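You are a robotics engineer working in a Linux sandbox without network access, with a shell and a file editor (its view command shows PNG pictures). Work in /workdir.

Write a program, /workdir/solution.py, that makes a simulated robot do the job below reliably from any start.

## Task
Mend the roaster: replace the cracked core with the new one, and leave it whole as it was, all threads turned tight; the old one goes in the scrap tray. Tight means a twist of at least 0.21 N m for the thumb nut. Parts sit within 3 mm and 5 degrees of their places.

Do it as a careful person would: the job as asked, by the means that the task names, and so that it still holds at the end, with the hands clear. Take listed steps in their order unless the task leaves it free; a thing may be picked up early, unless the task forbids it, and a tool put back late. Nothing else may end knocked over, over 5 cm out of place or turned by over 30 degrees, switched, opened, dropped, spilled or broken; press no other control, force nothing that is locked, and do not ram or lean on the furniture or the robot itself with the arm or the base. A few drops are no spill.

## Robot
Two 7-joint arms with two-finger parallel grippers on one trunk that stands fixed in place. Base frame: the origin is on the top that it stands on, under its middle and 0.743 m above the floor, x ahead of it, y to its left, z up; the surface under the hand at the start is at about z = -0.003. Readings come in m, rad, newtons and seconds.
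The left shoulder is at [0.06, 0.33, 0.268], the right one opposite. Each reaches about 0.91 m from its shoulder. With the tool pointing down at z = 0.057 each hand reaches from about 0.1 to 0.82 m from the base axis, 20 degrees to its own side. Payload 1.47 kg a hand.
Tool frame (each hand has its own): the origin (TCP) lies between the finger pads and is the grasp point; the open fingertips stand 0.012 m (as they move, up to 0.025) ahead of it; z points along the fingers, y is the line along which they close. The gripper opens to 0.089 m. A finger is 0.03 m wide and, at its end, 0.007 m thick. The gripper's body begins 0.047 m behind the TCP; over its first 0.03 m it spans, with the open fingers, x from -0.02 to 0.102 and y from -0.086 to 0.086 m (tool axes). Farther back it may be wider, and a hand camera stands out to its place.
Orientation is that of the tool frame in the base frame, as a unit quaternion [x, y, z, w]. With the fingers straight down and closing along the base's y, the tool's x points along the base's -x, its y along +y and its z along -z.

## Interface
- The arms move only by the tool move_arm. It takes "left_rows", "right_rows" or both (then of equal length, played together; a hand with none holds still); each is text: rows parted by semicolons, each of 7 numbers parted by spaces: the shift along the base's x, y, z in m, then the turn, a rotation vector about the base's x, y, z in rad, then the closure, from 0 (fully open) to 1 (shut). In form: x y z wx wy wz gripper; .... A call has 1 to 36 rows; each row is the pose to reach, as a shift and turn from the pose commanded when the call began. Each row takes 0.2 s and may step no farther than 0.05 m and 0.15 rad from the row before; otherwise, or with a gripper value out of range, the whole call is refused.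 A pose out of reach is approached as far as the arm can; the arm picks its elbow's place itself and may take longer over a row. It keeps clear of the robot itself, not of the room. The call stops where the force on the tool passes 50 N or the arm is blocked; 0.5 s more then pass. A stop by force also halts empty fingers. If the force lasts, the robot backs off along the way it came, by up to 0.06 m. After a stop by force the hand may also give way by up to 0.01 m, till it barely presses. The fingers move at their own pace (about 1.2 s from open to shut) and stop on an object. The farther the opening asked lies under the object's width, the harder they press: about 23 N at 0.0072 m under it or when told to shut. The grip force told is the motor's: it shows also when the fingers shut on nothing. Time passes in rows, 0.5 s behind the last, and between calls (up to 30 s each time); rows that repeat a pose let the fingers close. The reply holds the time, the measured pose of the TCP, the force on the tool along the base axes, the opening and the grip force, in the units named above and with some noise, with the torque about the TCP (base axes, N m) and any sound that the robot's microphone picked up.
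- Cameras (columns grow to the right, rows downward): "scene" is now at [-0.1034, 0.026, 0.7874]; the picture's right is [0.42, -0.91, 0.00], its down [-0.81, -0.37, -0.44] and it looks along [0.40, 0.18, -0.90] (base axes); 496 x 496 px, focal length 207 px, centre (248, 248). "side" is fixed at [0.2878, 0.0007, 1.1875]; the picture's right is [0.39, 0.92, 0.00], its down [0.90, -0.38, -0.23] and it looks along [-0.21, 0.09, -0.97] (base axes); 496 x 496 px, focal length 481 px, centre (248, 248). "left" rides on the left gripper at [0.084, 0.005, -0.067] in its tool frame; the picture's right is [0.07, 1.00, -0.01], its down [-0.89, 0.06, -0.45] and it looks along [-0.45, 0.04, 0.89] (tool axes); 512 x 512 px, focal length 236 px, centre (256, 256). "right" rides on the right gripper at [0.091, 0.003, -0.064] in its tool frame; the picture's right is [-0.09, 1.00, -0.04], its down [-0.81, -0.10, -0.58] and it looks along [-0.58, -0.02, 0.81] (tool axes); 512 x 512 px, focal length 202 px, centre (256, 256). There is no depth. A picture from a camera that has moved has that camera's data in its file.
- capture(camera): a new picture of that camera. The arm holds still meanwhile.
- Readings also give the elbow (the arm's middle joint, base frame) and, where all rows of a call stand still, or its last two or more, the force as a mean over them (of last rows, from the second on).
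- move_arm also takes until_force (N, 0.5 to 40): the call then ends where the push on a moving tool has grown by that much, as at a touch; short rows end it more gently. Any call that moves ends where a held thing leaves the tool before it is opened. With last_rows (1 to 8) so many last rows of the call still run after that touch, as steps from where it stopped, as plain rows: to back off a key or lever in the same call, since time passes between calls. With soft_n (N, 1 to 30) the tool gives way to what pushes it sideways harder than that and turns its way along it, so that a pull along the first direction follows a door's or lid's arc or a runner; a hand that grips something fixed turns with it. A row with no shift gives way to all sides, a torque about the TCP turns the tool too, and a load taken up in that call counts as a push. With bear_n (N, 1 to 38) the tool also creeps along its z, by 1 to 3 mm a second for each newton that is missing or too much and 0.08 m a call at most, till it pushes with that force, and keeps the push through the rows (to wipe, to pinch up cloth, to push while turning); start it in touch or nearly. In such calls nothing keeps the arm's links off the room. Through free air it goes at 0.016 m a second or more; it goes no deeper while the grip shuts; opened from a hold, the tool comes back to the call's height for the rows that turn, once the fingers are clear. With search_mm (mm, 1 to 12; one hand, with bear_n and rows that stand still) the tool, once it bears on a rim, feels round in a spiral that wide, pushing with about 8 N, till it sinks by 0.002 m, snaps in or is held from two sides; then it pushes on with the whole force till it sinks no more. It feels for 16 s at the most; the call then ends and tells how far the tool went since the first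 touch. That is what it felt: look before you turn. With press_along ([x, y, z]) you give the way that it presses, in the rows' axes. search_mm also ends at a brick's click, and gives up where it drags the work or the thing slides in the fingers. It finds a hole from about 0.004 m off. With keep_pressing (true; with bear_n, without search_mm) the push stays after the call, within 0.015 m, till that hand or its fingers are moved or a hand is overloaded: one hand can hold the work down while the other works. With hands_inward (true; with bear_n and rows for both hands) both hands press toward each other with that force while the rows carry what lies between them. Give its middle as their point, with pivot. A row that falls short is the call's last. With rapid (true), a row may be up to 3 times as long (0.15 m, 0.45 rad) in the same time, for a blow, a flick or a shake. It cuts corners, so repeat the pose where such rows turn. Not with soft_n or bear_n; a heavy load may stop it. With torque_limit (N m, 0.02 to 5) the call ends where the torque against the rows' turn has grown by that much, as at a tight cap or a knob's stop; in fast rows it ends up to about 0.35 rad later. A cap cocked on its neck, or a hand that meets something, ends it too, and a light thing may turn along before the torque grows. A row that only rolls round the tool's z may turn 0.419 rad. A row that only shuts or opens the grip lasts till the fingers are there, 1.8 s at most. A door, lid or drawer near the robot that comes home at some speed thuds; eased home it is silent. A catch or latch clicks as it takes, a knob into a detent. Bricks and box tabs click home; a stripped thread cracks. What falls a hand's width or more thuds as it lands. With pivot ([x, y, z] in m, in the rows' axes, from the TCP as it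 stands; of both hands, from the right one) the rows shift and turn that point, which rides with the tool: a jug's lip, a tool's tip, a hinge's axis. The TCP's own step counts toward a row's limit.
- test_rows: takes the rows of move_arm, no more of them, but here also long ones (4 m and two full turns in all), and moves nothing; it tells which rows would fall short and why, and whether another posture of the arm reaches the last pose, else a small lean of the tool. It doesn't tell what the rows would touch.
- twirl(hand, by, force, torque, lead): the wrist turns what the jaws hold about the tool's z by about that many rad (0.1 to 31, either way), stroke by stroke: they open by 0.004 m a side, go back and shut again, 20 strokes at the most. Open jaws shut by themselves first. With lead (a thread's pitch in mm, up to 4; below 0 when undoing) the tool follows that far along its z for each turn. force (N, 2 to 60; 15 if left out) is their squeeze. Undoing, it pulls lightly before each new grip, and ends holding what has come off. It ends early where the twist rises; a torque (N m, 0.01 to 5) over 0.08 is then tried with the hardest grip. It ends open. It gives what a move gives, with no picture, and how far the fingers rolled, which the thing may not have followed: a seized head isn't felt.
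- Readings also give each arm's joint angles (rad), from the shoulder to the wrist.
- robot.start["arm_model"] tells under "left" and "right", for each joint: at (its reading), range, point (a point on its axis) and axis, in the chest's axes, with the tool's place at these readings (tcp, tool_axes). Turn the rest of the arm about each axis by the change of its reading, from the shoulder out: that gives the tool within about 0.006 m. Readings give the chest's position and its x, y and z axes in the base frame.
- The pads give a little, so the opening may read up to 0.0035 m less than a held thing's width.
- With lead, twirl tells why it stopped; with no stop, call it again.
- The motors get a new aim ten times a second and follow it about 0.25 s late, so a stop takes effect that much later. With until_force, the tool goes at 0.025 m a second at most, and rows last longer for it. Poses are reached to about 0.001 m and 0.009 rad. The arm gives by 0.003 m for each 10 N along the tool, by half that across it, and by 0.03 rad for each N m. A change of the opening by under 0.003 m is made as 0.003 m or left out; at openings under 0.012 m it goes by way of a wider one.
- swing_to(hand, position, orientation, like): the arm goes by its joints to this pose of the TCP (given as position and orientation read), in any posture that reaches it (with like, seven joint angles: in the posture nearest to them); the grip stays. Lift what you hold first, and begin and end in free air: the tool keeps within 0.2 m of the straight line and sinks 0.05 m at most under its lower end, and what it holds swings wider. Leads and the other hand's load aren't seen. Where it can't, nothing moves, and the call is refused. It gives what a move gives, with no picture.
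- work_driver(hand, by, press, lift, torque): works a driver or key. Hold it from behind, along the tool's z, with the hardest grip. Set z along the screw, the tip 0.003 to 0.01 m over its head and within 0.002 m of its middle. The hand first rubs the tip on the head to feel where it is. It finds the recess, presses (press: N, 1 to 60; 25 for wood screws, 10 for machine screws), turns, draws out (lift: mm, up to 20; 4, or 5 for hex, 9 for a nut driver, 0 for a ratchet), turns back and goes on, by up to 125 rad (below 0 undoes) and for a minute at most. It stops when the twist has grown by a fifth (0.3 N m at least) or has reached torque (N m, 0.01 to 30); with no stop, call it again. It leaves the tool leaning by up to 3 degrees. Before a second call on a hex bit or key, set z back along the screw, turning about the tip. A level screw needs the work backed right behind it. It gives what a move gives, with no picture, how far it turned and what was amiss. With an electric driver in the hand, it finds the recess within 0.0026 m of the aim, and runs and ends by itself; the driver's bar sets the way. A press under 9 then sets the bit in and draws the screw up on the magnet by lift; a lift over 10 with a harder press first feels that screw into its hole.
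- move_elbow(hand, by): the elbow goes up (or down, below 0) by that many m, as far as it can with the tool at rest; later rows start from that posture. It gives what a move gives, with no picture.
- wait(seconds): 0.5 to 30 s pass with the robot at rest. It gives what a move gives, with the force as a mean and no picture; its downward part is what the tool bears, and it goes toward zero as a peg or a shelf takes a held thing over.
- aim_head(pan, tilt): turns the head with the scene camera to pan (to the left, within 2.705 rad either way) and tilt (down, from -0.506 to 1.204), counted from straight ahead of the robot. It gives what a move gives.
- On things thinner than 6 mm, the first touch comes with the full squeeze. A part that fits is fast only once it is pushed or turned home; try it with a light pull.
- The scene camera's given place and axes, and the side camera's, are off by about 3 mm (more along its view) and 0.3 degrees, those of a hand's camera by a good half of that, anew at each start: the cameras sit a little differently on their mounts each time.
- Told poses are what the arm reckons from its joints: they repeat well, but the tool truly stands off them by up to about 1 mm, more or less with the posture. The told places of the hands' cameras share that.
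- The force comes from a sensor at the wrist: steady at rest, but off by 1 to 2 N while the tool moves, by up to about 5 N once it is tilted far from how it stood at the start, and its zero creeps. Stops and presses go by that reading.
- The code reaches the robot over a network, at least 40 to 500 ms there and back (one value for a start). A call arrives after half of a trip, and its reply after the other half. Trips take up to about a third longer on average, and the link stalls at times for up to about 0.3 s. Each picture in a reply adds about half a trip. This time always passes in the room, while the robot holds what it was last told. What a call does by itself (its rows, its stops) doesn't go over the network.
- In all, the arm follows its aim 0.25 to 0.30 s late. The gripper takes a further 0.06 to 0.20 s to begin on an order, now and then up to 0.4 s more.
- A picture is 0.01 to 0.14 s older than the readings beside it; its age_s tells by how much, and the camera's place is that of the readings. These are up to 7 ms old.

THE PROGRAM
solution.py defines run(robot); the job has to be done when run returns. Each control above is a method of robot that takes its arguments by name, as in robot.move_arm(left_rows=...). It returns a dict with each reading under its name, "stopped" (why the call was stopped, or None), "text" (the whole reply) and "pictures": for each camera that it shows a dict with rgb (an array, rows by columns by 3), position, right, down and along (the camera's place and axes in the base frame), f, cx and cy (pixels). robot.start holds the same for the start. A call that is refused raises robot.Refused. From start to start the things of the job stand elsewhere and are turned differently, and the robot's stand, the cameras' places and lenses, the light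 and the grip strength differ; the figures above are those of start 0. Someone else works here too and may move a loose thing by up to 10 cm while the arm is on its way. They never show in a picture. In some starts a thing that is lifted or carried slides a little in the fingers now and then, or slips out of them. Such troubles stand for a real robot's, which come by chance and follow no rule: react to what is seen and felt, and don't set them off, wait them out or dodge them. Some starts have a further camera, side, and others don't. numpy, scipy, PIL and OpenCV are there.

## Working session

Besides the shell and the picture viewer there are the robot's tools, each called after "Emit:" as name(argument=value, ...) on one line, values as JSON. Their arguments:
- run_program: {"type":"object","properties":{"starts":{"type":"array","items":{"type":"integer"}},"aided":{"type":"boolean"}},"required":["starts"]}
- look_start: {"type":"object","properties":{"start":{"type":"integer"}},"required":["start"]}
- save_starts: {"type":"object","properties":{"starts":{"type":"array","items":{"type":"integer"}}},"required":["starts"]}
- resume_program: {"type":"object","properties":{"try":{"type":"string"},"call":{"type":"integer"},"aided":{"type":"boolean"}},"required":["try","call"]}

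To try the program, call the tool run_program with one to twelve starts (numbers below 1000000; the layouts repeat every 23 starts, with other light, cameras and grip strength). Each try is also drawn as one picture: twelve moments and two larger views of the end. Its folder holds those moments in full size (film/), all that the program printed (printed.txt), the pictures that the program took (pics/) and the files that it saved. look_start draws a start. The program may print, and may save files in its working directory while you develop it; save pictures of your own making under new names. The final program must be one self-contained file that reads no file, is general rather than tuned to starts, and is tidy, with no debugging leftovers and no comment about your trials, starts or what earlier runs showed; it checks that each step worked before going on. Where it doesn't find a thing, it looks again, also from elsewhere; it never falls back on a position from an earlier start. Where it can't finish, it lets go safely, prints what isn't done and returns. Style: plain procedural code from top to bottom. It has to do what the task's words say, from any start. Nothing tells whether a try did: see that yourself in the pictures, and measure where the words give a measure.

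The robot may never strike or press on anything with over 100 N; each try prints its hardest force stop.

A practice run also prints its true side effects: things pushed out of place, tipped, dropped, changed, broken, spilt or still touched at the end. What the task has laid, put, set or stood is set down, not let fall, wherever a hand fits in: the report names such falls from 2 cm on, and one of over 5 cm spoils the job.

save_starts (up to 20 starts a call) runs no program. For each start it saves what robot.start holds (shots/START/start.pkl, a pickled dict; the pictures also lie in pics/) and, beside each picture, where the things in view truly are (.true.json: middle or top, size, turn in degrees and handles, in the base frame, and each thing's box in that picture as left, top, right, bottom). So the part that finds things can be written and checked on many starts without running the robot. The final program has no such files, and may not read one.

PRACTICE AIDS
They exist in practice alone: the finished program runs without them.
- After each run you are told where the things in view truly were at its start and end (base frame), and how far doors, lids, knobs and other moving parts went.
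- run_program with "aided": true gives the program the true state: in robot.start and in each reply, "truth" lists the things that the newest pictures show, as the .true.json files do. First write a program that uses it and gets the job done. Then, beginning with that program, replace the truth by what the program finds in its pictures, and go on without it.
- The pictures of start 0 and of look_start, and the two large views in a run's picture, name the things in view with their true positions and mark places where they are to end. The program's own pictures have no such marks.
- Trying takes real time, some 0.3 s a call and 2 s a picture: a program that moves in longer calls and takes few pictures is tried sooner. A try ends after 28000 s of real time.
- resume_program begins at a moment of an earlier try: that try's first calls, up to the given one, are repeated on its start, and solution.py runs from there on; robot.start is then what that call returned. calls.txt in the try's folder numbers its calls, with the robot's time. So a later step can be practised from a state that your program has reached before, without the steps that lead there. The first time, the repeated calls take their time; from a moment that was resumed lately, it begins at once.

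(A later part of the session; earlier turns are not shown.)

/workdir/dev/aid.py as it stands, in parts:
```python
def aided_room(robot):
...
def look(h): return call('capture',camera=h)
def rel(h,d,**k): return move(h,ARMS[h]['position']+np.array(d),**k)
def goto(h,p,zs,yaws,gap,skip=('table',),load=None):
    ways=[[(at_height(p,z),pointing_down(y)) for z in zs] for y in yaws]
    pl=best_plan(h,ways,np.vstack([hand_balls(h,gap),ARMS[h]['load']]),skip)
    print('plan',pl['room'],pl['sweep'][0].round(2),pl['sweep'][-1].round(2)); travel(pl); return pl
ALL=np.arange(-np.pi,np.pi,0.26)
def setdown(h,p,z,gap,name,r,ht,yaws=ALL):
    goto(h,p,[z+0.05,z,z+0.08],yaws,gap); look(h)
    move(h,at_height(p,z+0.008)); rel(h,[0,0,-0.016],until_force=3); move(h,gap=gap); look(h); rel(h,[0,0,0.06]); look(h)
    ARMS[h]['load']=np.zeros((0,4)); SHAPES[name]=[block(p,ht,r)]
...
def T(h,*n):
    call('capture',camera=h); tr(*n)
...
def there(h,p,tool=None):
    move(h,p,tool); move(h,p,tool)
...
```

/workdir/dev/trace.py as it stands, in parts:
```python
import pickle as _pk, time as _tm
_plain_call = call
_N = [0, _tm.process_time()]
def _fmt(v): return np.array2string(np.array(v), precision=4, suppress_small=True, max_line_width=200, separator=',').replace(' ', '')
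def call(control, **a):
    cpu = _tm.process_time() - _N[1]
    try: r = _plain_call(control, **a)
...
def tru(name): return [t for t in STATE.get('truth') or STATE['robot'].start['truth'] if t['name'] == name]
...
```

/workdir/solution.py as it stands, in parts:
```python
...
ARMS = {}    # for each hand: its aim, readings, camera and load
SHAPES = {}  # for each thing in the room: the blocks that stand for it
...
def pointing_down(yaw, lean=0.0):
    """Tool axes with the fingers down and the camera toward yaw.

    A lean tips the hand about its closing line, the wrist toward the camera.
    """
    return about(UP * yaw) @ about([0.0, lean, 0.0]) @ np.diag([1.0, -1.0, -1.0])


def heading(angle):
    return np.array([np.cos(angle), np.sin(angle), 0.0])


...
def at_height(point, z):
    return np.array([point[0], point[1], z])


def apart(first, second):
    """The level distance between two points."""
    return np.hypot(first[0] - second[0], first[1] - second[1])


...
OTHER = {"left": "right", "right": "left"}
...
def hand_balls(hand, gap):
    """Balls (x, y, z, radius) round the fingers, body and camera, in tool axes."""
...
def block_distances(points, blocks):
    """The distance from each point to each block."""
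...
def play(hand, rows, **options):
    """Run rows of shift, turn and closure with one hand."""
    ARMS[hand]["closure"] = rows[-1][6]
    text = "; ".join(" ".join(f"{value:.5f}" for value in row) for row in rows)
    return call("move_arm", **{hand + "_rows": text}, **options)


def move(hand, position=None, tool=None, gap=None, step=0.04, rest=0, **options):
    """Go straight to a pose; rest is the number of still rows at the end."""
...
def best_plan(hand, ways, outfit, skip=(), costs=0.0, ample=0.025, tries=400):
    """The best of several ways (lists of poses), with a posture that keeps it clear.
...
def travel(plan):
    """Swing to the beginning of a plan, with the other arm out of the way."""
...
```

```bash
cd /workdir; cat > dev/log.sh <<'E'
#!/bin/bash
cat /workdir/runs/$(printf %03d $1)_*/printed.txt | grep -v ' capture ' | sed 's/stopped in row/row/; s/the force on the tool//; s/; the commanded.*//; s/move_arm //; s/[a-z]* hand out of reach, approached as far as the arm can//; s/changed by as much as was asked/TOUCH/' | cut -c1-${2:-220}
E
chmod +x dev/log.sh; dev/log.sh 13 330; dev/log.sh 14 330; ls -l --time-style=full-iso runs/01[34]*/{printed.txt,solution.py}
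```

```text
#1 2.7 right cpu0.9 [0.3272,-0.3301,0.3575] yaw3.14 F[0.02,-0.01,0.02] M[0.01,-0.01,-0.01] g0.0359/0.0   
0.023880163546487497 [[-0.43  0.23  2.12  2.18 -0.22  1.09 -0.51]
 [-0.65  0.11  2.3   2.26 -0.1   0.96  1.89]]
#2 5.2 swing_to left [-0.1189,0.7653,0.2833] yaw-1.85 F[0.,0.,0.] M[0.01,0.01,0.] g0.0888/0.1 q[-2.05,-0.02,0.09,1.91,0.,1.26,2.47] dq0.118   
#3 7.7 swing_to right [0.3756,-0.0002,0.2859] yaw-0.67 F[0.3,0.,-0.1] M[-0.01,0.03,0.] g0.0359/0.0 q[-0.65,-0.37,1.28,1.95,0.37,1.32,1.18] dq0.022   
#4 10.5 swing_to right [0.0313,0.1004,0.2219] yaw2.32 F[-0.1,0.,-0.2] M[-0.01,-0.02,0.] g0.0359/0.1 q[-0.37,0.26,2.08,2.18,-0.25,1.09,-0.48] dq0.056   
     T thumb nut [0.032, 0.101, 0.162] 88.0 0 [0.154, 0.169] [0.025, 0.025, 0.015]
     T thumb nut [0.036, 0.239, 0.162] 88.0 0 [0.154, 0.169] [0.025, 0.025, 0.015]
NEAR 0 my first bad row 28 right hand would fall short: row 21, 22, 23, 24, 25, 26, 27, 28, 29, 30, 31, 32, 33, 34, 35 (row 21: the arm would meet the other arm; short by 0.005 m and 0.0 rad; no clear posture reaches the last pose from here)
NEAR 0 my first bad row 28 right hand would fall short: row 21, 22, 23, 24, 25, 26, 27, 28, 29, 30, 31, 32, 33, 34, 35 (row 21: the arm would meet the other arm; short by 0.005 m and 0.0 rad; no clear posture reaches the last pose from here)
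NEAR -0.6 my first bad row 27 right hand would fall short: row 22, 23, 24, 25, 26, 27, 28, 29, 30, 31, 32, 33, 34, 35 (row 22: the arm would meet the other arm; short by 0.004 m and 0.0 rad; no clear posture reaches the last pose from here)
NEAR 1.2 my first bad row 22 right hand would fall short: row 22, 23, 24, 25, 26, 27, 28, 29, 30, 31, 32, 33, 34, 35 (row 22: the arm would meet the other arm; short by 0.004 m and 0.0 rad; no clear posture reaches the last pose from here)
NEAR -1.2 my first bad row 22 right hand would fall short: row 22, 23, 24, 25, 26, 27, 28, 29, 30, 31, 32, 33, 34, 35 (row 22: the arm would meet the other arm; short by 0.004 m and 0.0 rad; no clear posture reaches the last pose from here)
NEAR 1.57 my first bad row 21 right hand would fall short: row 22, 23, 24, 25, 26, 27, 28, 29, 30, 31, 32, 33, 34, 35 (row 22: the arm would meet the other arm; short by 0.007 m and 0.0 rad; no clear posture reaches the last pose from here)
NEAR -1.57 my first bad row 21 right hand would fall short: row 21, 22, 23, 24, 25, 26, 27, 28, 29, 30, 31, 32, 33, 34, 35 (row 21: the arm would meet the other arm; short by 0.003 m and 0.0 rad; no clear posture reaches the last pose from here)
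NEAR 2.0 my first bad row 23 right hand would fall short: row 21, 22, 23, 24, 25, 26, 27, 28, 29, 30, 31, 32, 33, 34, 35 (row 21: the arm would meet the other arm; short by 0.004 m and 0.0 rad; no clear posture reaches the last pose from here)
NEAR -2.0 my first bad row 23 right hand would fall short: row 22, 23, 24, 25, 26, 27, 28, 29, 30, 31, 32, 33, 34, 35 (row 22: the arm would meet the other arm; short by 0.007 m and 0.0 rad; no clear posture reaches the last pose from here)
NEAR 2.5 my first bad row 21 right hand would fall short: row 22, 23, 24, 25, 26, 27, 28, 29, 30, 31, 32, 33, 34, 35 (row 22: the arm would meet the other arm; short by 0.006 m and 0.0 rad; no clear posture reaches the last pose from here)
NEAR -2.5 my first bad row 21 right hand would fall short: row 19, 20, 21, 22, 23, 24, 25, 26, 27, 28, 29, 30, 31, 32, 33, 34, 35 (row 19: the arm would meet the other arm; short by 0.004 m and 0.0 rad; no clear posture reaches the last pose from here)
NEAR 3.14 my first bad row 11 right hand would fall short: row 8, 9, 10, 11, 12, 13, 14, 15, 16, 17, 18, 19, 20, 21, 22, 23, 24, 25, 26, 27, 28, 29, 30, 31, 32, 33, 34, 35 (row 8: the arm would meet the other arm; short by 0.007 m and 0.0 rad; no clear posture reaches the last pose from here)
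NEAR -3.14 my first bad row 11 right hand would fall short: row 8, 9, 10, 11, 12, 13, 14, 15, 16, 17, 18, 19, 20, 21, 22, 23, 24, 25, 26, 27, 28, 29, 30, 31, 32, 33, 34, 35 (row 8: the arm would meet the other arm; short by 0.007 m and 0.0 rad; no clear posture reaches the last pose from here)
#6 13.5 right [0.0318,0.1011,0.2016] yaw2.32 F[-0.1,0.1,-0.3] M[-0.01,-0.02,-0.01] g0.0359/0.1   
#7 14.3 right [0.0317,0.1011,0.2018] yaw2.32 F[0.1,-0.1,-0.2] M[0.,0.01,0.] g0.0359/0.1   
#8 15.2 right [0.0325,0.1009,0.182] yaw2.32 F[0.,0.,0.] M[0.,-0.01,-0.01] g0.0359/0.0   
#9 16.1 right [0.0308,0.1016,0.1818] yaw2.32 F[0.,0.,-0.1] M[0.,0.,-0.01] g0.0359/0.1   
#10 17.5 right [0.0314,0.102,0.1819] yaw2.31 F[0.97,1.57,-0.15] M[0.02,0.01,-0.12] g0.0243/27.5   
#11 18.6 right [0.0314,0.102,0.1819] yaw2.22 F[1.4,4.8,-0.2] M[0.07,-0.04,0.24] g0.0243/28.4   
#12 19.7 right [0.0313,0.1019,0.1818] yaw2.13 F[1.5,4.3,-0.1] M[0.09,-0.05,0.28] g0.0243/28.4   
#13 20.8 right [0.0314,0.1018,0.1817] yaw2.02 F[1.5,3.7,0.1] M[0.09,-0.2,0.19] g0.0243/28.3   
#14 21.8 right [0.0314,0.1018,0.1817] yaw1.93 F[2.1,2.1,0.] M[0.02,-0.06,0.27] g0.0248/28.4   
     T thumb nut [0.032, 0.101, 0.162] 69.0 0 [0.154, 0.169] [0.025, 0.025, 0.015]
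     T thumb nut [0.036, 0.239, 0.162] 88.0 0 [0.154, 0.169] [0.025, 0.025, 0.015]
     T roaster base [0.04, 0.17, 0.079] 88.0 0 [-0.008, 0.165] [0.161, 0.172, 0.172]
#16 23.1 right [0.0314,0.1016,0.1813] yaw1.83 F[2.8,1.1,0.] M[0.04,-0.07,0.21] g0.0248/28.3   
#17 24.2 right [0.0314,0.1016,0.1809] yaw1.72 F[2.5,3.2,0.1] M[0.03,0.04,0.17] g0.0251/27.6   
#18 25.2 right [0.0317,0.1007,0.1809] yaw1.62 F[2.,1.9,0.1] M[0.01,0.01,0.14] g0.0251/28.3   
#19 26.3 right [0.0317,0.1008,0.1809] yaw1.52 F[2.2,1.7,0.1] M[0.05,0.03,0.08] g0.0248/27.6   
     T thumb nut [0.031, 0.1, 0.162] 66.0 0 [0.154, 0.169] [0.025, 0.025, 0.015]
     T thumb nut [0.037, 0.239, 0.162] 88.0 0 [0.154, 0.169] [0.025, 0.025, 0.015]
     T roaster base [0.04, 0.169, 0.079] 88.0 0 [-0.008, 0.165] [0.161, 0.172, 0.172]
#21 27.6 right [0.0317,0.101,0.1809] yaw1.42 F[3.4,1.3,0.] M[0.01,-0.18,0.12] g0.0243/28.4   
#22 28.6 right [0.0315,0.1004,0.1809] yaw1.33 F[3.3,-1.8,0.] M[-0.02,-0.1,0.27] g0.0248/28.2   
#23 29.7 right [0.0317,0.101,0.1809] yaw1.22 F[1.6,-0.2,0.] M[-0.08,-0.14,0.17] g0.0251/28.3   
#24 30.8 right [0.0309,0.1002,0.1809] yaw1.12 F[2.7,-1.2,0.] M[0.03,-0.04,0.16] g0.0251/27.7   
     T thumb nut [0.031, 0.1, 0.162] 65.0 0 [0.154, 0.169] [0.025, 0.025, 0.015]
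     T thumb nut [0.037, 0.239, 0.162] 87.0 0 [0.154, 0.169] [0.025, 0.025, 0.015]
     T roaster base [0.04, 0.169, 0.079] 87.0 0 [-0.008, 0.165] [0.161, 0.172, 0.172]
#26 32.0 right [0.0313,0.1014,0.1809] yaw1.02 F[3.4,-1.,0.] M[0.02,0.,0.12] g0.0248/27.6   
#27 33.1 right [0.0307,0.1006,0.1808] yaw0.92 F[2.9,-0.6,0.] M[0.,-0.03,0.13] g0.0243/27.7   
#28 35.0 right [0.0306,0.1008,0.1809] yaw0.82 F[0.4,0.3,0.] M[0.02,0.11,0.14] g0.0243/27.8   
#29 36.0 right [0.03,0.1002,0.1807] yaw0.72 F[-2.2,-0.4,-0.2] M[0.1,0.07,0.25] g0.0248/27.7   
     T thumb nut [0.03, 0.1, 0.162] 64.0 0 [0.154, 0.169] [0.025, 0.025, 0.015]
     T thumb nut [0.037, 0.239, 0.162] 87.0 0 [0.154, 0.169] [0.025, 0.025, 0.015]
     T roaster base [0.039, 0.169, 0.079] 87.0 0 [-0.008, 0.165] [0.161, 0.172, 0.172]
#31 37.3 right [0.0311,0.1007,0.1808] yaw0.63 F[-1.9,0.7,-0.5] M[0.04,0.04,0.16] g0.0251/27.2   
#32 38.4 right [0.0313,0.1008,0.1808] yaw0.52 F[-0.1,1.5,-0.7] M[0.04,-0.02,0.09] g0.0251/28.2   
#33 39.4 right [0.0307,0.1004,0.1808] yaw0.42 F[-2.2,0.4,-0.5] M[-0.05,-0.08,0.01] g0.0248/27.4   
#34 40.7 right [0.0312,0.1006,0.1809] yaw0.32 F[0.8,1.5,-0.4] M[0.02,-0.05,0.12] g0.0243/27.5   
     T thumb nut [0.03, 0.1, 0.162] 64.0 0 [0.154, 0.169] [0.025, 0.025, 0.015]
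     T thumb nut [0.037, 0.239, 0.162] 87.0 0 [0.154, 0.169] [0.025, 0.025, 0.015]
     T roaster base [0.039, 0.169, 0.079] 87.0 0 [-0.008, 0.165] [0.161, 0.172, 0.172]
#36 41.9 right [0.0303,0.1005,0.181] yaw0.23 F[-1.6,1.,-0.8] M[0.05,0.02,0.31] g0.0248/28.1   
#37 43.0 right [0.0309,0.1006,0.1808] yaw0.12 F[-2.6,0.1,-0.5] M[-0.03,0.,0.17] g0.0251/28.1   
#38 44.2 right [0.0317,0.1004,0.1808] yaw0.02 F[1.1,1.1,-1.] M[0.01,-0.06,0.05] g0.0251/28.1   
#39 45.3 right [0.0301,0.1002,0.1806] yaw-0.08 F[-1.6,0.5,-0.6] M[-0.03,-0.04,0.07] g0.0248/27.8   
     T thumb nut [0.029, 0.1, 0.162] 63.0 0 [0.154, 0.169] [0.025, 0.025, 0.015]
     T thumb nut [0.037, 0.238, 0.162] 87.0 0 [0.154, 0.169] [0.025, 0.025, 0.015]
     T roaster base [0.039, 0.169, 0.079] 87.0 0 [-0.008, 0.165] [0.161, 0.172, 0.172]
#41 47.5 right [0.0308,0.1014,0.1817] yaw-0.08 F[-0.31,0.03,-0.97] M[0.,-0.02,0.01] g0.0356/0.1   
#42 48.6 right [0.0309,0.1007,0.2319] yaw-0.08 F[-0.2,0.2,-0.2] M[-0.03,-0.03,0.01] g0.0356/0.0   
     T thumb nut [0.029, 0.1, 0.162] 63.0 0 [0.154, 0.169] [0.025, 0.025, 0.015]
     T thumb nut [0.037, 0.238, 0.162] 87.0 0 [0.154, 0.169] [0.025, 0.025, 0.015]
#1 2.5 left cpu0.8 [0.3178,-0.0406,0.4132] yaw3.14 F[0.04,-0.01,0.02] M[0.,0.01,0.] g0.0355/0.1   
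0.025 [[ 0.83 -0.16  0.54  2.2   0.09  1.08 -0.26]
 [ 0.97 -0.1   0.42  2.27  0.05  0.96 -2.72]]
#2 5.9 swing_to left [0.1327,-0.0914,0.2236] yaw-1.59 F[-0.1,0.1,-0.1] M[-0.01,-0.01,0.] g0.0355/0.2 q[0.88,-0.15,0.49,2.2,0.08,1.08,-0.26] dq0.046   
     T thumb nut [0.133, -0.091, 0.163] -106.0 0 [0.156, 0.171] [0.025, 0.025, 0.015]
     T thumb nut [0.095, -0.225, 0.163] -106.0 0 [0.156, 0.171] [0.025, 0.025, 0.015]
NEAR 0 my first bad row 19 left hand would fall short: row 17, 18, 19, 20, 21, 22, 23, 24, 25, 26, 27, 28, 29, 30, 31, 32, 33, 34, 35 (row 17: the arm would meet the other arm; short by 0.004 m and 0.0 rad; no clear posture reaches the last pose from here)
NEAR 0 my first bad row 19 left hand would fall short: row 17, 18, 19, 20, 21, 22, 23, 24, 25, 26, 27, 28, 29, 30, 31, 32, 33, 34, 35 (row 17: the arm would meet the other arm; short by 0.004 m and 0.0 rad; no clear posture reaches the last pose from here)
NEAR 0.6 my first bad row 19 left hand would fall short: row 17, 18, 19, 20, 21, 22, 23, 24, 25, 26, 27, 28, 29, 30, 31, 32, 33, 34, 35 (row 17: the arm would meet the other arm; short by 0.004 m and 0.0 rad; no clear posture reaches the last pose from here)
NEAR -0.6 my first bad row 19 left hand would fall short: row 15, 16, 17, 18, 19, 20, 21, 22, 23, 24, 25, 26, 27, 28, 29, 30, 31, 32, 33, 34, 35 (row 15: the arm would meet the other arm; short by 0.004 m and 0.0 rad; no clear posture reaches the last pose from here)
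NEAR 1.2 my first bad row 19 left hand would fall short: row 17, 18, 19, 20, 21, 22, 23, 24, 25, 26, 27, 28, 29, 30, 31, 32, 33, 34, 35 (row 17: the arm would meet the other arm; short by 0.004 m and 0.0 rad; no clear posture reaches the last pose from here)
NEAR -1.2 my first bad row 18 left hand would fall short: row 13, 14, 15, 16, 17, 18, 19, 20, 21, 22, 23, 24, 25, 26, 27, 28, 29, 30, 31, 32, 33, 34, 35 (row 13: the arm would meet the other arm; short by 0.004 m and 0.0 rad; no clear posture reaches the last pose from here)
NEAR 1.57 my first bad row 19 left hand would fall short: row 17, 18, 19, 20, 21, 22, 23, 24, 25, 26, 27, 28, 29, 30, 31, 32, 33, 34, 35 (row 17: the arm would meet the other arm; short by 0.004 m and 0.0 rad; no clear posture reaches the last pose from here)
NEAR -1.57 my first bad row 19 left hand would fall short: row 14, 15, 16, 17, 18, 19, 20, 21, 22, 23, 24, 25, 26, 27, 28, 29, 30, 31, 32, 33, 34, 35 (row 14: the arm would meet the other arm; short by 0.004 m and 0.0 rad; no clear posture reaches the last pose from here)
NEAR 2.0 my first bad row 18 left hand would fall short: row 18, 19, 20, 21, 22, 23, 24, 25, 26, 27, 28, 29, 30, 31, 32, 33, 34, 35 (row 18: the arm would meet the other arm; short by 0.007 m and 0.0 rad; no clear posture reaches the last pose from here)
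NEAR -2.0 my first bad row 18 left hand would fall short: row 17, 18, 19, 20, 21, 22, 23, 24, 25, 26, 27, 28, 29, 30, 31, 32, 33, 34, 35 (row 17: the arm would meet the other arm; short by 0.004 m and 0.0 rad; no clear posture reaches the last pose from here)
NEAR 2.5 my first bad row 19 left hand would fall short: row 18, 19, 20, 21, 22, 23, 24, 25, 26, 27, 28, 29, 30, 31, 32, 33, 34, 35 (row 18: the arm would meet the other arm; short by 0.007 m and 0.0 rad; no clear posture reaches the last pose from here)
NEAR -2.5 my first bad row 9 left hand would fall short: row 12, 13, 14, 15, 16, 17, 18, 19, 20, 21, 22, 23, 24, 25, 26, 27, 28, 29, 30, 31, 32, 33, 34, 35 (row 12: the arm would meet the other arm; short by 0.007 m and 0.0 rad; no clear posture reaches the last pose from here)
NEAR 3.14 my first bad row 10 left hand would fall short: row 10, 11, 12, 13, 14, 15, 16, 17, 18, 19, 20, 21, 22, 23, 24, 25, 26, 27, 28, 29, 30, 31, 32, 33, 34, 35 (row 10: the arm would meet the other arm; short by 0.005 m and 0.0 rad; no clear posture reaches the last pose from here)
NEAR -3.14 my first bad row 10 left hand would fall short: row 10, 11, 12, 13, 14, 15, 16, 17, 18, 19, 20, 21, 22, 23, 24, 25, 26, 27, 28, 29, 30, 31, 32, 33, 34, 35 (row 10: the arm would meet the other arm; short by 0.005 m and 0.0 rad; no clear posture reaches the last pose from here)
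#4 11.8 left [0.1334,-0.0908,0.2052] yaw-1.58 F[-0.1,0.1,-0.3] M[-0.02,-0.01,0.01] g0.0355/0.0   
#5 12.9 left [0.1333,-0.0907,0.2042] yaw-1.58 F[-0.2,-0.2,-0.2] M[0.03,-0.04,0.] g0.0355/0.0   
#6 13.9 left [0.1334,-0.0916,0.1837] yaw-1.58 F[-0.3,-0.1,0.1] M[-0.01,-0.04,0.01] g0.0355/0.1   
#7 14.9 left [0.133,-0.09,0.1852] yaw-1.59 F[-0.2,0.2,-0.4] M[-0.03,-0.02,-0.01] g0.0355/0.1   
#8 16.6 left [0.1325,-0.0899,0.1849] yaw-1.59 F[-1.29,0.8,0.15] M[-0.02,0.05,-0.02] g0.0243/28.2   
#9 17.8 left [0.1326,-0.0901,0.1849] yaw-1.68 F[-2.6,1.2,0.2] M[-0.02,0.,0.15] g0.0248/28.2   
#10 19.1 left [0.1326,-0.0904,0.1848] yaw-1.78 F[-2.8,2.3,0.7] M[-0.05,0.,0.22] g0.0248/27.9   
#11 20.4 left [0.1327,-0.0906,0.185] yaw-1.88 F[-3.3,1.2,0.3] M[-0.01,0.06,0.26] g0.0248/27.7   
#12 21.6 left [0.1329,-0.0901,0.1849] yaw-1.98 F[-4.,1.2,0.6] M[-0.04,0.08,0.16] g0.0253/27.4   
     T thumb nut [0.133, -0.091, 0.163] -119.0 0 [0.156, 0.171] [0.025, 0.025, 0.015]
     T thumb nut [0.095, -0.225, 0.163] -106.0 0 [0.156, 0.171] [0.025, 0.025, 0.015]
     T roaster base [0.108, -0.156, 0.079] -106.0 0 [-0.007, 0.166] [0.162, 0.174, 0.174]
#14 23.2 left [0.1328,-0.0902,0.1848] yaw-2.08 F[-1.3,-0.1,-0.5] M[0.07,0.11,0.13] g0.0256/27.6   
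#15 24.4 left [0.1327,-0.0905,0.1847] yaw-2.18 F[-2.3,1.6,0.2] M[0.,0.1,0.05] g0.0253/28.0   
#16 25.6 left [0.1327,-0.0905,0.1848] yaw-2.28 F[-0.5,0.9,0.1] M[-0.05,-0.02,-0.01] g0.0248/27.8   
#17 26.8 left [0.133,-0.0902,0.1847] yaw-2.38 F[-1.8,2.8,1.] M[0.05,0.07,0.21] g0.0248/28.3   
     T thumb nut [0.133, -0.091, 0.163] -119.0 0 [0.156, 0.171] [0.025, 0.025, 0.015]
     T thumb nut [0.095, -0.225, 0.163] -106.0 0 [0.156, 0.171] [0.025, 0.025, 0.015]
     T roaster base [0.108, -0.156, 0.079] -106.0 0 [-0.007, 0.166] [0.162, 0.174, 0.174]
#19 28.4 left [0.1331,-0.0901,0.1847] yaw-2.48 F[-0.2,-0.1,-0.7] M[0.12,0.04,0.2] g0.0253/28.0   
#20 29.7 left [0.1331,-0.0904,0.1848] yaw-2.58 F[-0.5,0.7,0.2] M[0.11,0.01,0.17] g0.0253/28.3   
#21 30.9 left [0.1333,-0.0903,0.1848] yaw-2.68 F[-0.2,0.4,-0.2] M[-0.06,-0.04,0.1] g0.0253/28.4   
#22 32.1 left [0.1334,-0.0904,0.1848] yaw-2.79 F[0.1,-0.5,0.] M[0.,-0.03,0.01] g0.0253/27.2   
     T thumb nut [0.133, -0.091, 0.163] -120.0 0 [0.156, 0.171] [0.025, 0.025, 0.015]
     T thumb nut [0.095, -0.225, 0.163] -106.0 0 [0.156, 0.171] [0.025, 0.025, 0.015]
     T roaster base [0.108, -0.156, 0.079] -106.0 0 [-0.007, 0.166] [0.162, 0.174, 0.174]
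#24 33.7 left [0.1335,-0.0904,0.1848] yaw-2.88 F[0.5,-0.6,-0.6] M[-0.1,0.01,0.13] g0.0243/27.5   
#25 34.9 left [0.1335,-0.0905,0.1848] yaw-2.98 F[0.1,0.2,0.2] M[0.02,-0.04,0.27] g0.0253/27.8   
#26 36.1 left [0.1336,-0.0906,0.1848] yaw-3.08 F[0.,0.,-0.1] M[0.04,-0.02,0.21] g0.0253/28.5   
#27 37.3 left [0.1337,-0.0906,0.1847] yaw3.10 F[0.1,-0.7,-0.4] M[0.05,0.01,0.04] g0.0253/28.0   
     T thumb nut [0.133, -0.091, 0.163] -121.0 0 [0.156, 0.171] [0.025, 0.025, 0.015]
     T thumb nut [0.095, -0.225, 0.163] -106.0 0 [0.156, 0.171] [0.025, 0.025, 0.015]
     T roaster base [0.108, -0.156, 0.079] -106.0 0 [-0.007, 0.166] [0.162, 0.174, 0.174]
#29 39.0 left [0.1337,-0.0907,0.1847] yaw3.00 F[1.7,-1.7,-0.4] M[-0.03,-0.05,0.06] g0.0253/27.9   
#30 40.2 left [0.1335,-0.0908,0.1846] yaw2.90 F[0.4,-0.7,-0.4] M[-0.03,0.,0.09] g0.0248/28.3   
#31 41.4 left [0.1335,-0.0908,0.1846] yaw2.80 F[0.3,-0.3,-0.1] M[-0.01,0.06,0.18] g0.0248/28.1   
#32 42.6 left [0.1333,-0.0909,0.1846] yaw2.70 F[-0.5,-0.6,0.] M[0.1,-0.04,0.14] g0.0253/28.0   
     T thumb nut [0.133, -0.091, 0.163] -121.0 0 [0.156, 0.171] [0.025, 0.025, 0.015]
     T thumb nut [0.095, -0.225, 0.163] -106.0 0 [0.156, 0.171] [0.025, 0.025, 0.015]
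     T roaster base [0.108, -0.156, 0.079] -106.0 0 [-0.007, 0.166] [0.162, 0.174, 0.174]
#34 44.3 left [0.1334,-0.091,0.1846] yaw2.60 F[-0.2,-0.5,-0.3] M[-0.02,0.05,0.08] g0.0256/27.9   
#35 45.5 left [0.1332,-0.0909,0.1846] yaw2.50 F[1.6,-1.3,-0.6] M[0.04,-0.12,0.05] g0.0253/28.0   
#36 46.7 left [0.1326,-0.0907,0.1844] yaw2.40 F[0.2,-0.1,-0.5] M[-0.06,0.08,-0.03] g0.0248/28.3   
#37 47.9 left [0.1327,-0.0909,0.1844] yaw2.30 F[-0.1,-0.4,-0.5] M[-0.01,-0.04,0.13] g0.0248/28.0   
     T thumb nut [0.133, -0.091, 0.163] -121.0 0 [0.156, 0.171] [0.025, 0.025, 0.015]
     T thumb nut [0.095, -0.225, 0.163] -106.0 0 [0.156, 0.171] [0.025, 0.025, 0.015]
     T roaster base [0.108, -0.156, 0.079] -106.0 0 [-0.007, 0.166] [0.162, 0.174, 0.174]
#39 49.8 left [0.1328,-0.0909,0.1843] yaw2.30 F[-0.04,-0.17,-0.48] M[0.01,-0.02,0.] g0.036/0.0   
#40 51.1 left [0.1336,-0.0905,0.2352] yaw2.30 F[0.,0.2,-0.6] M[-0.03,0.,0.] g0.036/0.1   
     T thumb nut [0.133, -0.091, 0.163] -121.0 0 [0.156, 0.171] [0.025, 0.025, 0.015]
     T thumb nut [0.095, -0.225, 0.163] -106.0 0 [0.156, 0.171] [0.025, 0.025, 0.015]
-rw-r--r-- 1 agent agent  9315 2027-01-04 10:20:26.186519888 +0000 runs/013_start1/printed.txt
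-rw-r--r-- 1 agent agent 34665 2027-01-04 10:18:27.207785628 +0000 runs/013_start1/solution.py
-rw-r--r-- 1 agent agent  9599 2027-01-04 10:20:34.190628703 +0000 runs/013_start17/printed.txt
-rw-r--r-- 1 agent agent 34665 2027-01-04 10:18:26.736970291 +0000 runs/013_start17/solution.pycat: '/workdir/runs/014_*/printed.txt': No such file or directory
```

```bash
cd /workdir && python3 - <<'E'
s=open('dev/trace.py').read()
s=s.replace("_plain_call = call\n","_plain_call = call\nimport builtins as _bi\n_LOG = open('log.txt', 'w', buffering=1)\ndef print(*a): _bi.print(*a, file=_LOG)\n")
open('dev/trace.py','w').write(s)
E
cat > dev/log.sh <<'E'
#!/bin/bash
cat /workdir/runs/$(printf %03d $1)_start$2/log.txt | grep -v ' capture ' | sed 's/stopped in row/row/; s/the force on the tool//; s/; the commanded[^{]*//; s/move_arm //; s/[a-z]* hand out of reach, approached as far as the arm can//; s/changed by as much as was asked/TOUCH/; s/ ([a-z]* hand)://' | cut -c1-${3:-200}
E
cat > dev/e7.py <<'E'
def run(robot):
    c,s,yw=aided_room(robot); z0=c[2]; h='left' if c[1]<0 else 'right'; sh=ARMS[OTHER[h]]['shoulder']
    nuts=sorted([c+heading(yw)*.0728*s*k for k in (1,-1)],key=lambda p:-apart(p,sh))
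    z=z0+.171*s+.0265; p=nuts[0]; amp=3.5
    move(h,gap=.036)
    ways=[[(at_height(p,z+.04),pointing_down(y)),(at_height(p,z),pointing_down(y))]+[(at_height(p,z),pointing_down(y-amp*k/3)) for k in (1,2,3)] for y in ALL]
    pl=best_plan(h,ways,hand_balls(h,0.036),('roaster',)); travel(pl); tool=pl['way'][0][1]
    def N():
        look(h); print('   NUT',[t['yaw'] for t in tru('thumb nut') if apart(t['centre'],p)<.02])
    N(); there(h,at_height(p,z+.02),tool); there(h,at_height(p,z),tool)
    r=call('twirl',hand=h,by=1.0,force=30,torque=0.26,lead=1); N()
    move(h,gap=0)
    for lim in (.3,.4,.5):
        play(h,[[0,0,0,0,0,-.06*i,1] for i in range(1,11)],torque_limit=lim); N()
    play(h,[[0,0,0,0,0,-.3*i,1] for i in range(1,4)]); N()
    move(h,gap=.036); rel(h,[0,0,.05]); N()
    z=z0+.171*s+.024; move(h,gap=.088)
    pl=goto(h,c,[z+.06,z],[yw+np.pi,yw],0.085,('roaster',)); tool=pl['way'][0][1]
    there(h,at_height(c,z),tool); move(h,gap=0,rest=2); T(h,'roaster base')
    for k in range(5): rel(h,[0,0,.0025],rest=2); T(h,'roaster base')
    move(h,at_height(c,z)); move(h,gap=.088); rel(h,[0,0,.05])
E
cat src/*.py dev/trace.py dev/aid.py dev/e7.py > solution.py
```

```text
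(no output)
```

```bash
cd /workdir && python3 - <<'E'
s=open('dev/e7.py').read()
s=s.replace("    z=z0+.171*s+.024;","""    z=z0+.22*s+0.011; goto(h,c,[z+.04,z,z+.06],ALL,0.04,('roaster',)); move(h,at_height(c,z)); move(h,gap=0); rel(h,[0,0,.06]); ARMS[h]['load']=np.array([[0,0,.03,.032]])
    cand=np.array([[x,y,.03] for x in (.12,.15,.18) for y in np.arange(-.12,.13,.02)]); d=block_distances(cand,[b for n in SHAPES if n!='table' for b in SHAPES[n]]).min(1)
    setdown(h,cand[d.argmax()],z0+0.036*s+0.011,0.04,'lid',.031,.035)
    z=z0+.171*s+.024;""")
open('dev/e7.py','w').write(s)
E
cat src/*.py dev/trace.py dev/aid.py dev/e7.py > solution.py
```

```text
(no output)
```

Emit:
run_program(starts=[0,3,9,17,21,13], aided=true)

```text
start 0: the program ran to its end; ended at 94 s after 59 calls; force stops 1, the hardest at 62 N; side effects: none; picture: runs/014_start0/film.png
truly, at the start (base frame, m): roaster base middle [0.147, 0.15, 0.088], turned -96.0 degrees; new core middle [0.096, 0.563, 0.059], turned -75.0 degrees; roaster jacket middle [0.153, 0.15, 0.108], turned -96.0 degrees; clamp yoke middle [0.153, 0.15, 0.162], turned -96.0 degrees; roaster lid middle [0.153, 0.15, 0.199], turned -96.0 degrees; thumb nut middle [0.16, 0.222, 0.176], turned -96.0 degrees; thumb nut middle [0.145, 0.077, 0.176], turned -96.0 degrees; scrap tray top [0.058, -0.176, 0.001], turned -108.0 degrees; wire basket middle [0.533, 0.542, 0.053], turned -100.0 degrees
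truly, at the end (base frame, m): roaster base middle [0.147, 0.15, 0.088], turned -96.0 degrees; new core middle [0.096, 0.563, 0.059], turned -75.0 degrees; roaster jacket middle [0.153, 0.149, 0.108], turned -96.0 degrees; clamp yoke middle [0.153, 0.149, 0.162], turned -96.0 degrees; roaster lid middle [0.156, -0.095, 0.024], turned -61.0 degrees; thumb nut middle [0.16, 0.222, 0.176], turned -96.0 degrees; thumb nut middle [0.146, 0.077, 0.175], turned -114.0 degrees; cracked core middle [0.153, 0.149, 0.088], turned -96.0 degrees; scrap tray top [0.058, -0.176, 0.001], turned -108.0 degrees; leaflet middle [0.433, 0.104, 0.131], turned -103.0 degrees; scrap tray middle [0.058, -0.176, 0.012], turned -108.0 degrees

start 3: the program ran to its end; ended at 93 s after 57 calls; force stops 0; side effects: none; picture: runs/014_start3/film.png
truly, at the start (base frame, m): roaster base middle [0.187, -0.129, 0.091], turned -65.0 degrees; new core middle [0.052, 0.123, 0.061], turned -75.0 degrees; roaster jacket middle [0.193, -0.127, 0.111], turned -65.0 degrees; clamp yoke middle [0.193, -0.127, 0.167], turned -65.0 degrees; roaster lid middle [0.193, -0.127, 0.205], turned -65.0 degrees; thumb nut middle [0.16, -0.059, 0.181], turned -65.0 degrees; thumb nut middle [0.225, -0.194, 0.181], turned -65.0 degrees; scrap tray top [0.157, -0.508, 0.001], turned -80.0 degrees; leaflet middle [0.451, -0.252, 0.122], turned -97.0 degrees; scrap tray middle [0.157, -0.508, 0.011], turned -80.0 degrees
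truly, at the end (base frame, m): roaster base middle [0.187, -0.129, 0.091], turned -65.0 degrees; new core middle [0.052, 0.123, 0.061], turned -75.0 degrees; roaster jacket middle [0.193, -0.126, 0.111], turned -65.0 degrees; clamp yoke middle [0.193, -0.126, 0.167], turned -65.0 degrees; roaster lid middle [0.18, 0.08, 0.016], turned 12.0 degrees; thumb nut middle [0.16, -0.059, 0.181], turned -87.0 degrees; thumb nut middle [0.225, -0.194, 0.181], turned -65.0 degrees; cracked core middle [0.193, -0.126, 0.091], turned -65.0 degrees; scrap tray top [0.157, -0.508, 0.001], turned -80.0 degrees; leaflet middle [0.451, -0.252, 0.122], turned -97.0 degrees

start 9: the program ran to its end; ended at 91 s after 61 calls; force stops 0; side effects: none; picture: runs/014_start9/film.png
truly, at the start (base frame, m): roaster base middle [0.15, -0.15, 0.087], turned -73.0 degrees; new core middle [0.042, 0.188, 0.058], turned -93.0 degrees; roaster jacket middle [0.156, -0.148, 0.107], turned -73.0 degrees; clamp yoke middle [0.156, -0.148, 0.162], turned -73.0 degrees; roaster lid middle [0.156, -0.148, 0.198], turned -73.0 degrees; thumb nut middle [0.134, -0.078, 0.175], turned -73.0 degrees; thumb nut middle [0.178, -0.218, 0.175], turned -73.0 degrees; scrap tray top [0.235, -0.477, 0.0], turned -96.0 degrees; leaflet middle [0.443, -0.205, 0.13], turned -89.0 degrees; scrap tray middle [0.235, -0.477, 0.012], turned -96.0 degrees
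truly, at the end (base frame, m): roaster base middle [0.151, -0.149, 0.087], turned -72.0 degrees; new core middle [0.042, 0.188, 0.058], turned -93.0 degrees; roaster jacket middle [0.157, -0.147, 0.107], turned -72.0 degrees; clamp yoke middle [0.157, -0.147, 0.162], turned -72.0 degrees; roaster lid middle [0.18, 0.099, 0.014], turned -11.0 degrees; thumb nut middle [0.134, -0.077, 0.175], turned -95.0 degrees; thumb nut middle [0.179, -0.217, 0.175], turned -72.0 degrees; cracked core middle [0.157, -0.147, 0.087], turned -72.0 degrees; leaflet middle [0.443, -0.205, 0.13], turned -89.0 degrees; scrap tray middle [0.235, -0.477, 0.012], turned -96.0 degrees

start 17: the program ran to its end; ended at 95 s after 59 calls; force stops 0; side effects: none; picture: runs/014_start17/film.png
truly, at the start (base frame, m): roaster base middle [0.108, -0.156, 0.079], turned -106.0 degrees; new core middle [0.152, 0.2, 0.051], turned -59.0 degrees; roaster jacket middle [0.114, -0.158, 0.098], turned -106.0 degrees; clamp yoke middle [0.114, -0.158, 0.151], turned -106.0 degrees; roaster lid middle [0.114, -0.158, 0.185], turned -106.0 degrees; thumb nut middle [0.133, -0.091, 0.163], turned -106.0 degrees; thumb nut middle [0.095, -0.225, 0.163], turned -106.0 degrees; scrap tray top [0.038, -0.561, -0.004], turned -85.0 degrees; leaflet middle [0.363, -0.212, 0.12], turned -107.0 degrees; scrap tray middle [0.038, -0.561, 0.007], turned -85.0 degrees; wire basket middle [0.46, 0.145, 0.048], turned -83.0 degrees
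truly, at the end (base frame, m): roaster base middle [0.108, -0.156, 0.079], turned -106.0 degrees; new core middle [0.152, 0.2, 0.051], turned -59.0 degrees; roaster jacket middle [0.114, -0.158, 0.098], turned -106.0 degrees; clamp yoke middle [0.114, -0.158, 0.15], turned -106.0 degrees; roaster lid middle [0.18, 0.06, 0.01], turned -120.0 degrees; thumb nut middle [0.132, -0.09, 0.163], turned -124.0 degrees; thumb nut middle [0.095, -0.225, 0.163], turned -106.0 degrees; cracked core middle [0.114, -0.158, 0.08], turned -106.0 degrees; scrap tray top [0.038, -0.561, -0.004], turned -85.0 degrees; leaflet middle [0.363, -0.212, 0.12], turned -107.0 degrees; scrap tray middle [0.038, -0.561, 0.007], turned -85.0 degrees

start 21: the program ran to its end; ended at 81 s after 57 calls; force stops 0; side effects: none; picture: runs/014_start21/film.png
truly, at the start (base frame, m): roaster base middle [0.104, -0.157, 0.085], turned 84.0 degrees; new core middle [0.135, -0.451, 0.058], turned 118.0 degrees; roaster jacket middle [0.098, -0.156, 0.104], turned 84.0 degrees; clamp yoke middle [0.098, -0.156, 0.156], turned 84.0 degrees; roaster lid middle [0.098, -0.156, 0.191], turned 84.0 degrees; thumb nut middle [0.091, -0.226, 0.169], turned 84.0 degrees; thumb nut middle [0.105, -0.087, 0.169], turned 84.0 degrees; scrap tray top [0.058, 0.184, 0.003], turned 99.0 degrees
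truly, at the end (base frame, m): roaster base middle [0.104, -0.157, 0.085], turned 84.0 degrees; new core middle [0.135, -0.451, 0.058], turned 118.0 degrees; roaster jacket middle [0.098, -0.156, 0.104], turned 84.0 degrees; clamp yoke middle [0.098, -0.156, 0.156], turned 84.0 degrees; roaster lid middle [0.18, 0.119, 0.024], turned 12.0 degrees; thumb nut middle [0.091, -0.226, 0.169], turned 84.0 degrees; thumb nut middle [0.105, -0.087, 0.169], turned 67.0 degrees; cracked core middle [0.098, -0.156, 0.086], turned 84.0 degrees; scrap tray top [0.058, 0.184, 0.003], turned 99.0 degrees; leaflet middle [-0.251, -0.187, 0.138], turned 79.0 degrees; scrap tray middle [0.058, 0.184, 0.013], turned 99.0 degrees

start 13: the program ran to its end; ended at 100 s after 60 calls; force stops 0; side effects: none; picture: runs/014_start13/film.png
truly, at the start (base frame, m): roaster base middle [0.172, -0.162, 0.091], turned -107.0 degrees; new core middle [0.004, 0.176, 0.06], turned -44.0 degrees; roaster jacket middle [0.178, -0.164, 0.112], turned -107.0 degrees; clamp yoke middle [0.178, -0.164, 0.17], turned -107.0 degrees; roaster lid middle [0.178, -0.164, 0.209], turned -107.0 degrees; thumb nut middle [0.2, -0.09, 0.184], turned -107.0 degrees; thumb nut middle [0.156, -0.238, 0.184], turned -107.0 degrees; scrap tray top [0.126, -0.533, -0.001], turned -89.0 degrees; leaflet middle [0.444, -0.108, 0.123], turned -101.0 degrees; scrap tray middle [0.126, -0.533, 0.009], turned -89.0 degrees
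truly, at the end (base frame, m): roaster base middle [0.173, -0.162, 0.091], turned -106.0 degrees; new core middle [0.004, 0.176, 0.06], turned -44.0 degrees; roaster jacket middle [0.179, -0.164, 0.112], turned -106.0 degrees; clamp yoke middle [0.179, -0.164, 0.17], turned -106.0 degrees; roaster lid middle [0.18, 0.119, 0.014], turned -77.0 degrees; thumb nut middle [0.201, -0.089, 0.184], turned -122.0 degrees; thumb nut middle [0.157, -0.238, 0.184], turned -106.0 degrees; cracked core middle [0.179, -0.164, 0.092], turned -106.0 degrees; scrap tray top [0.126, -0.533, -0.001], turned -89.0 degrees; leaflet middle [0.444, -0.108, 0.123], turned -101.0 degrees
```

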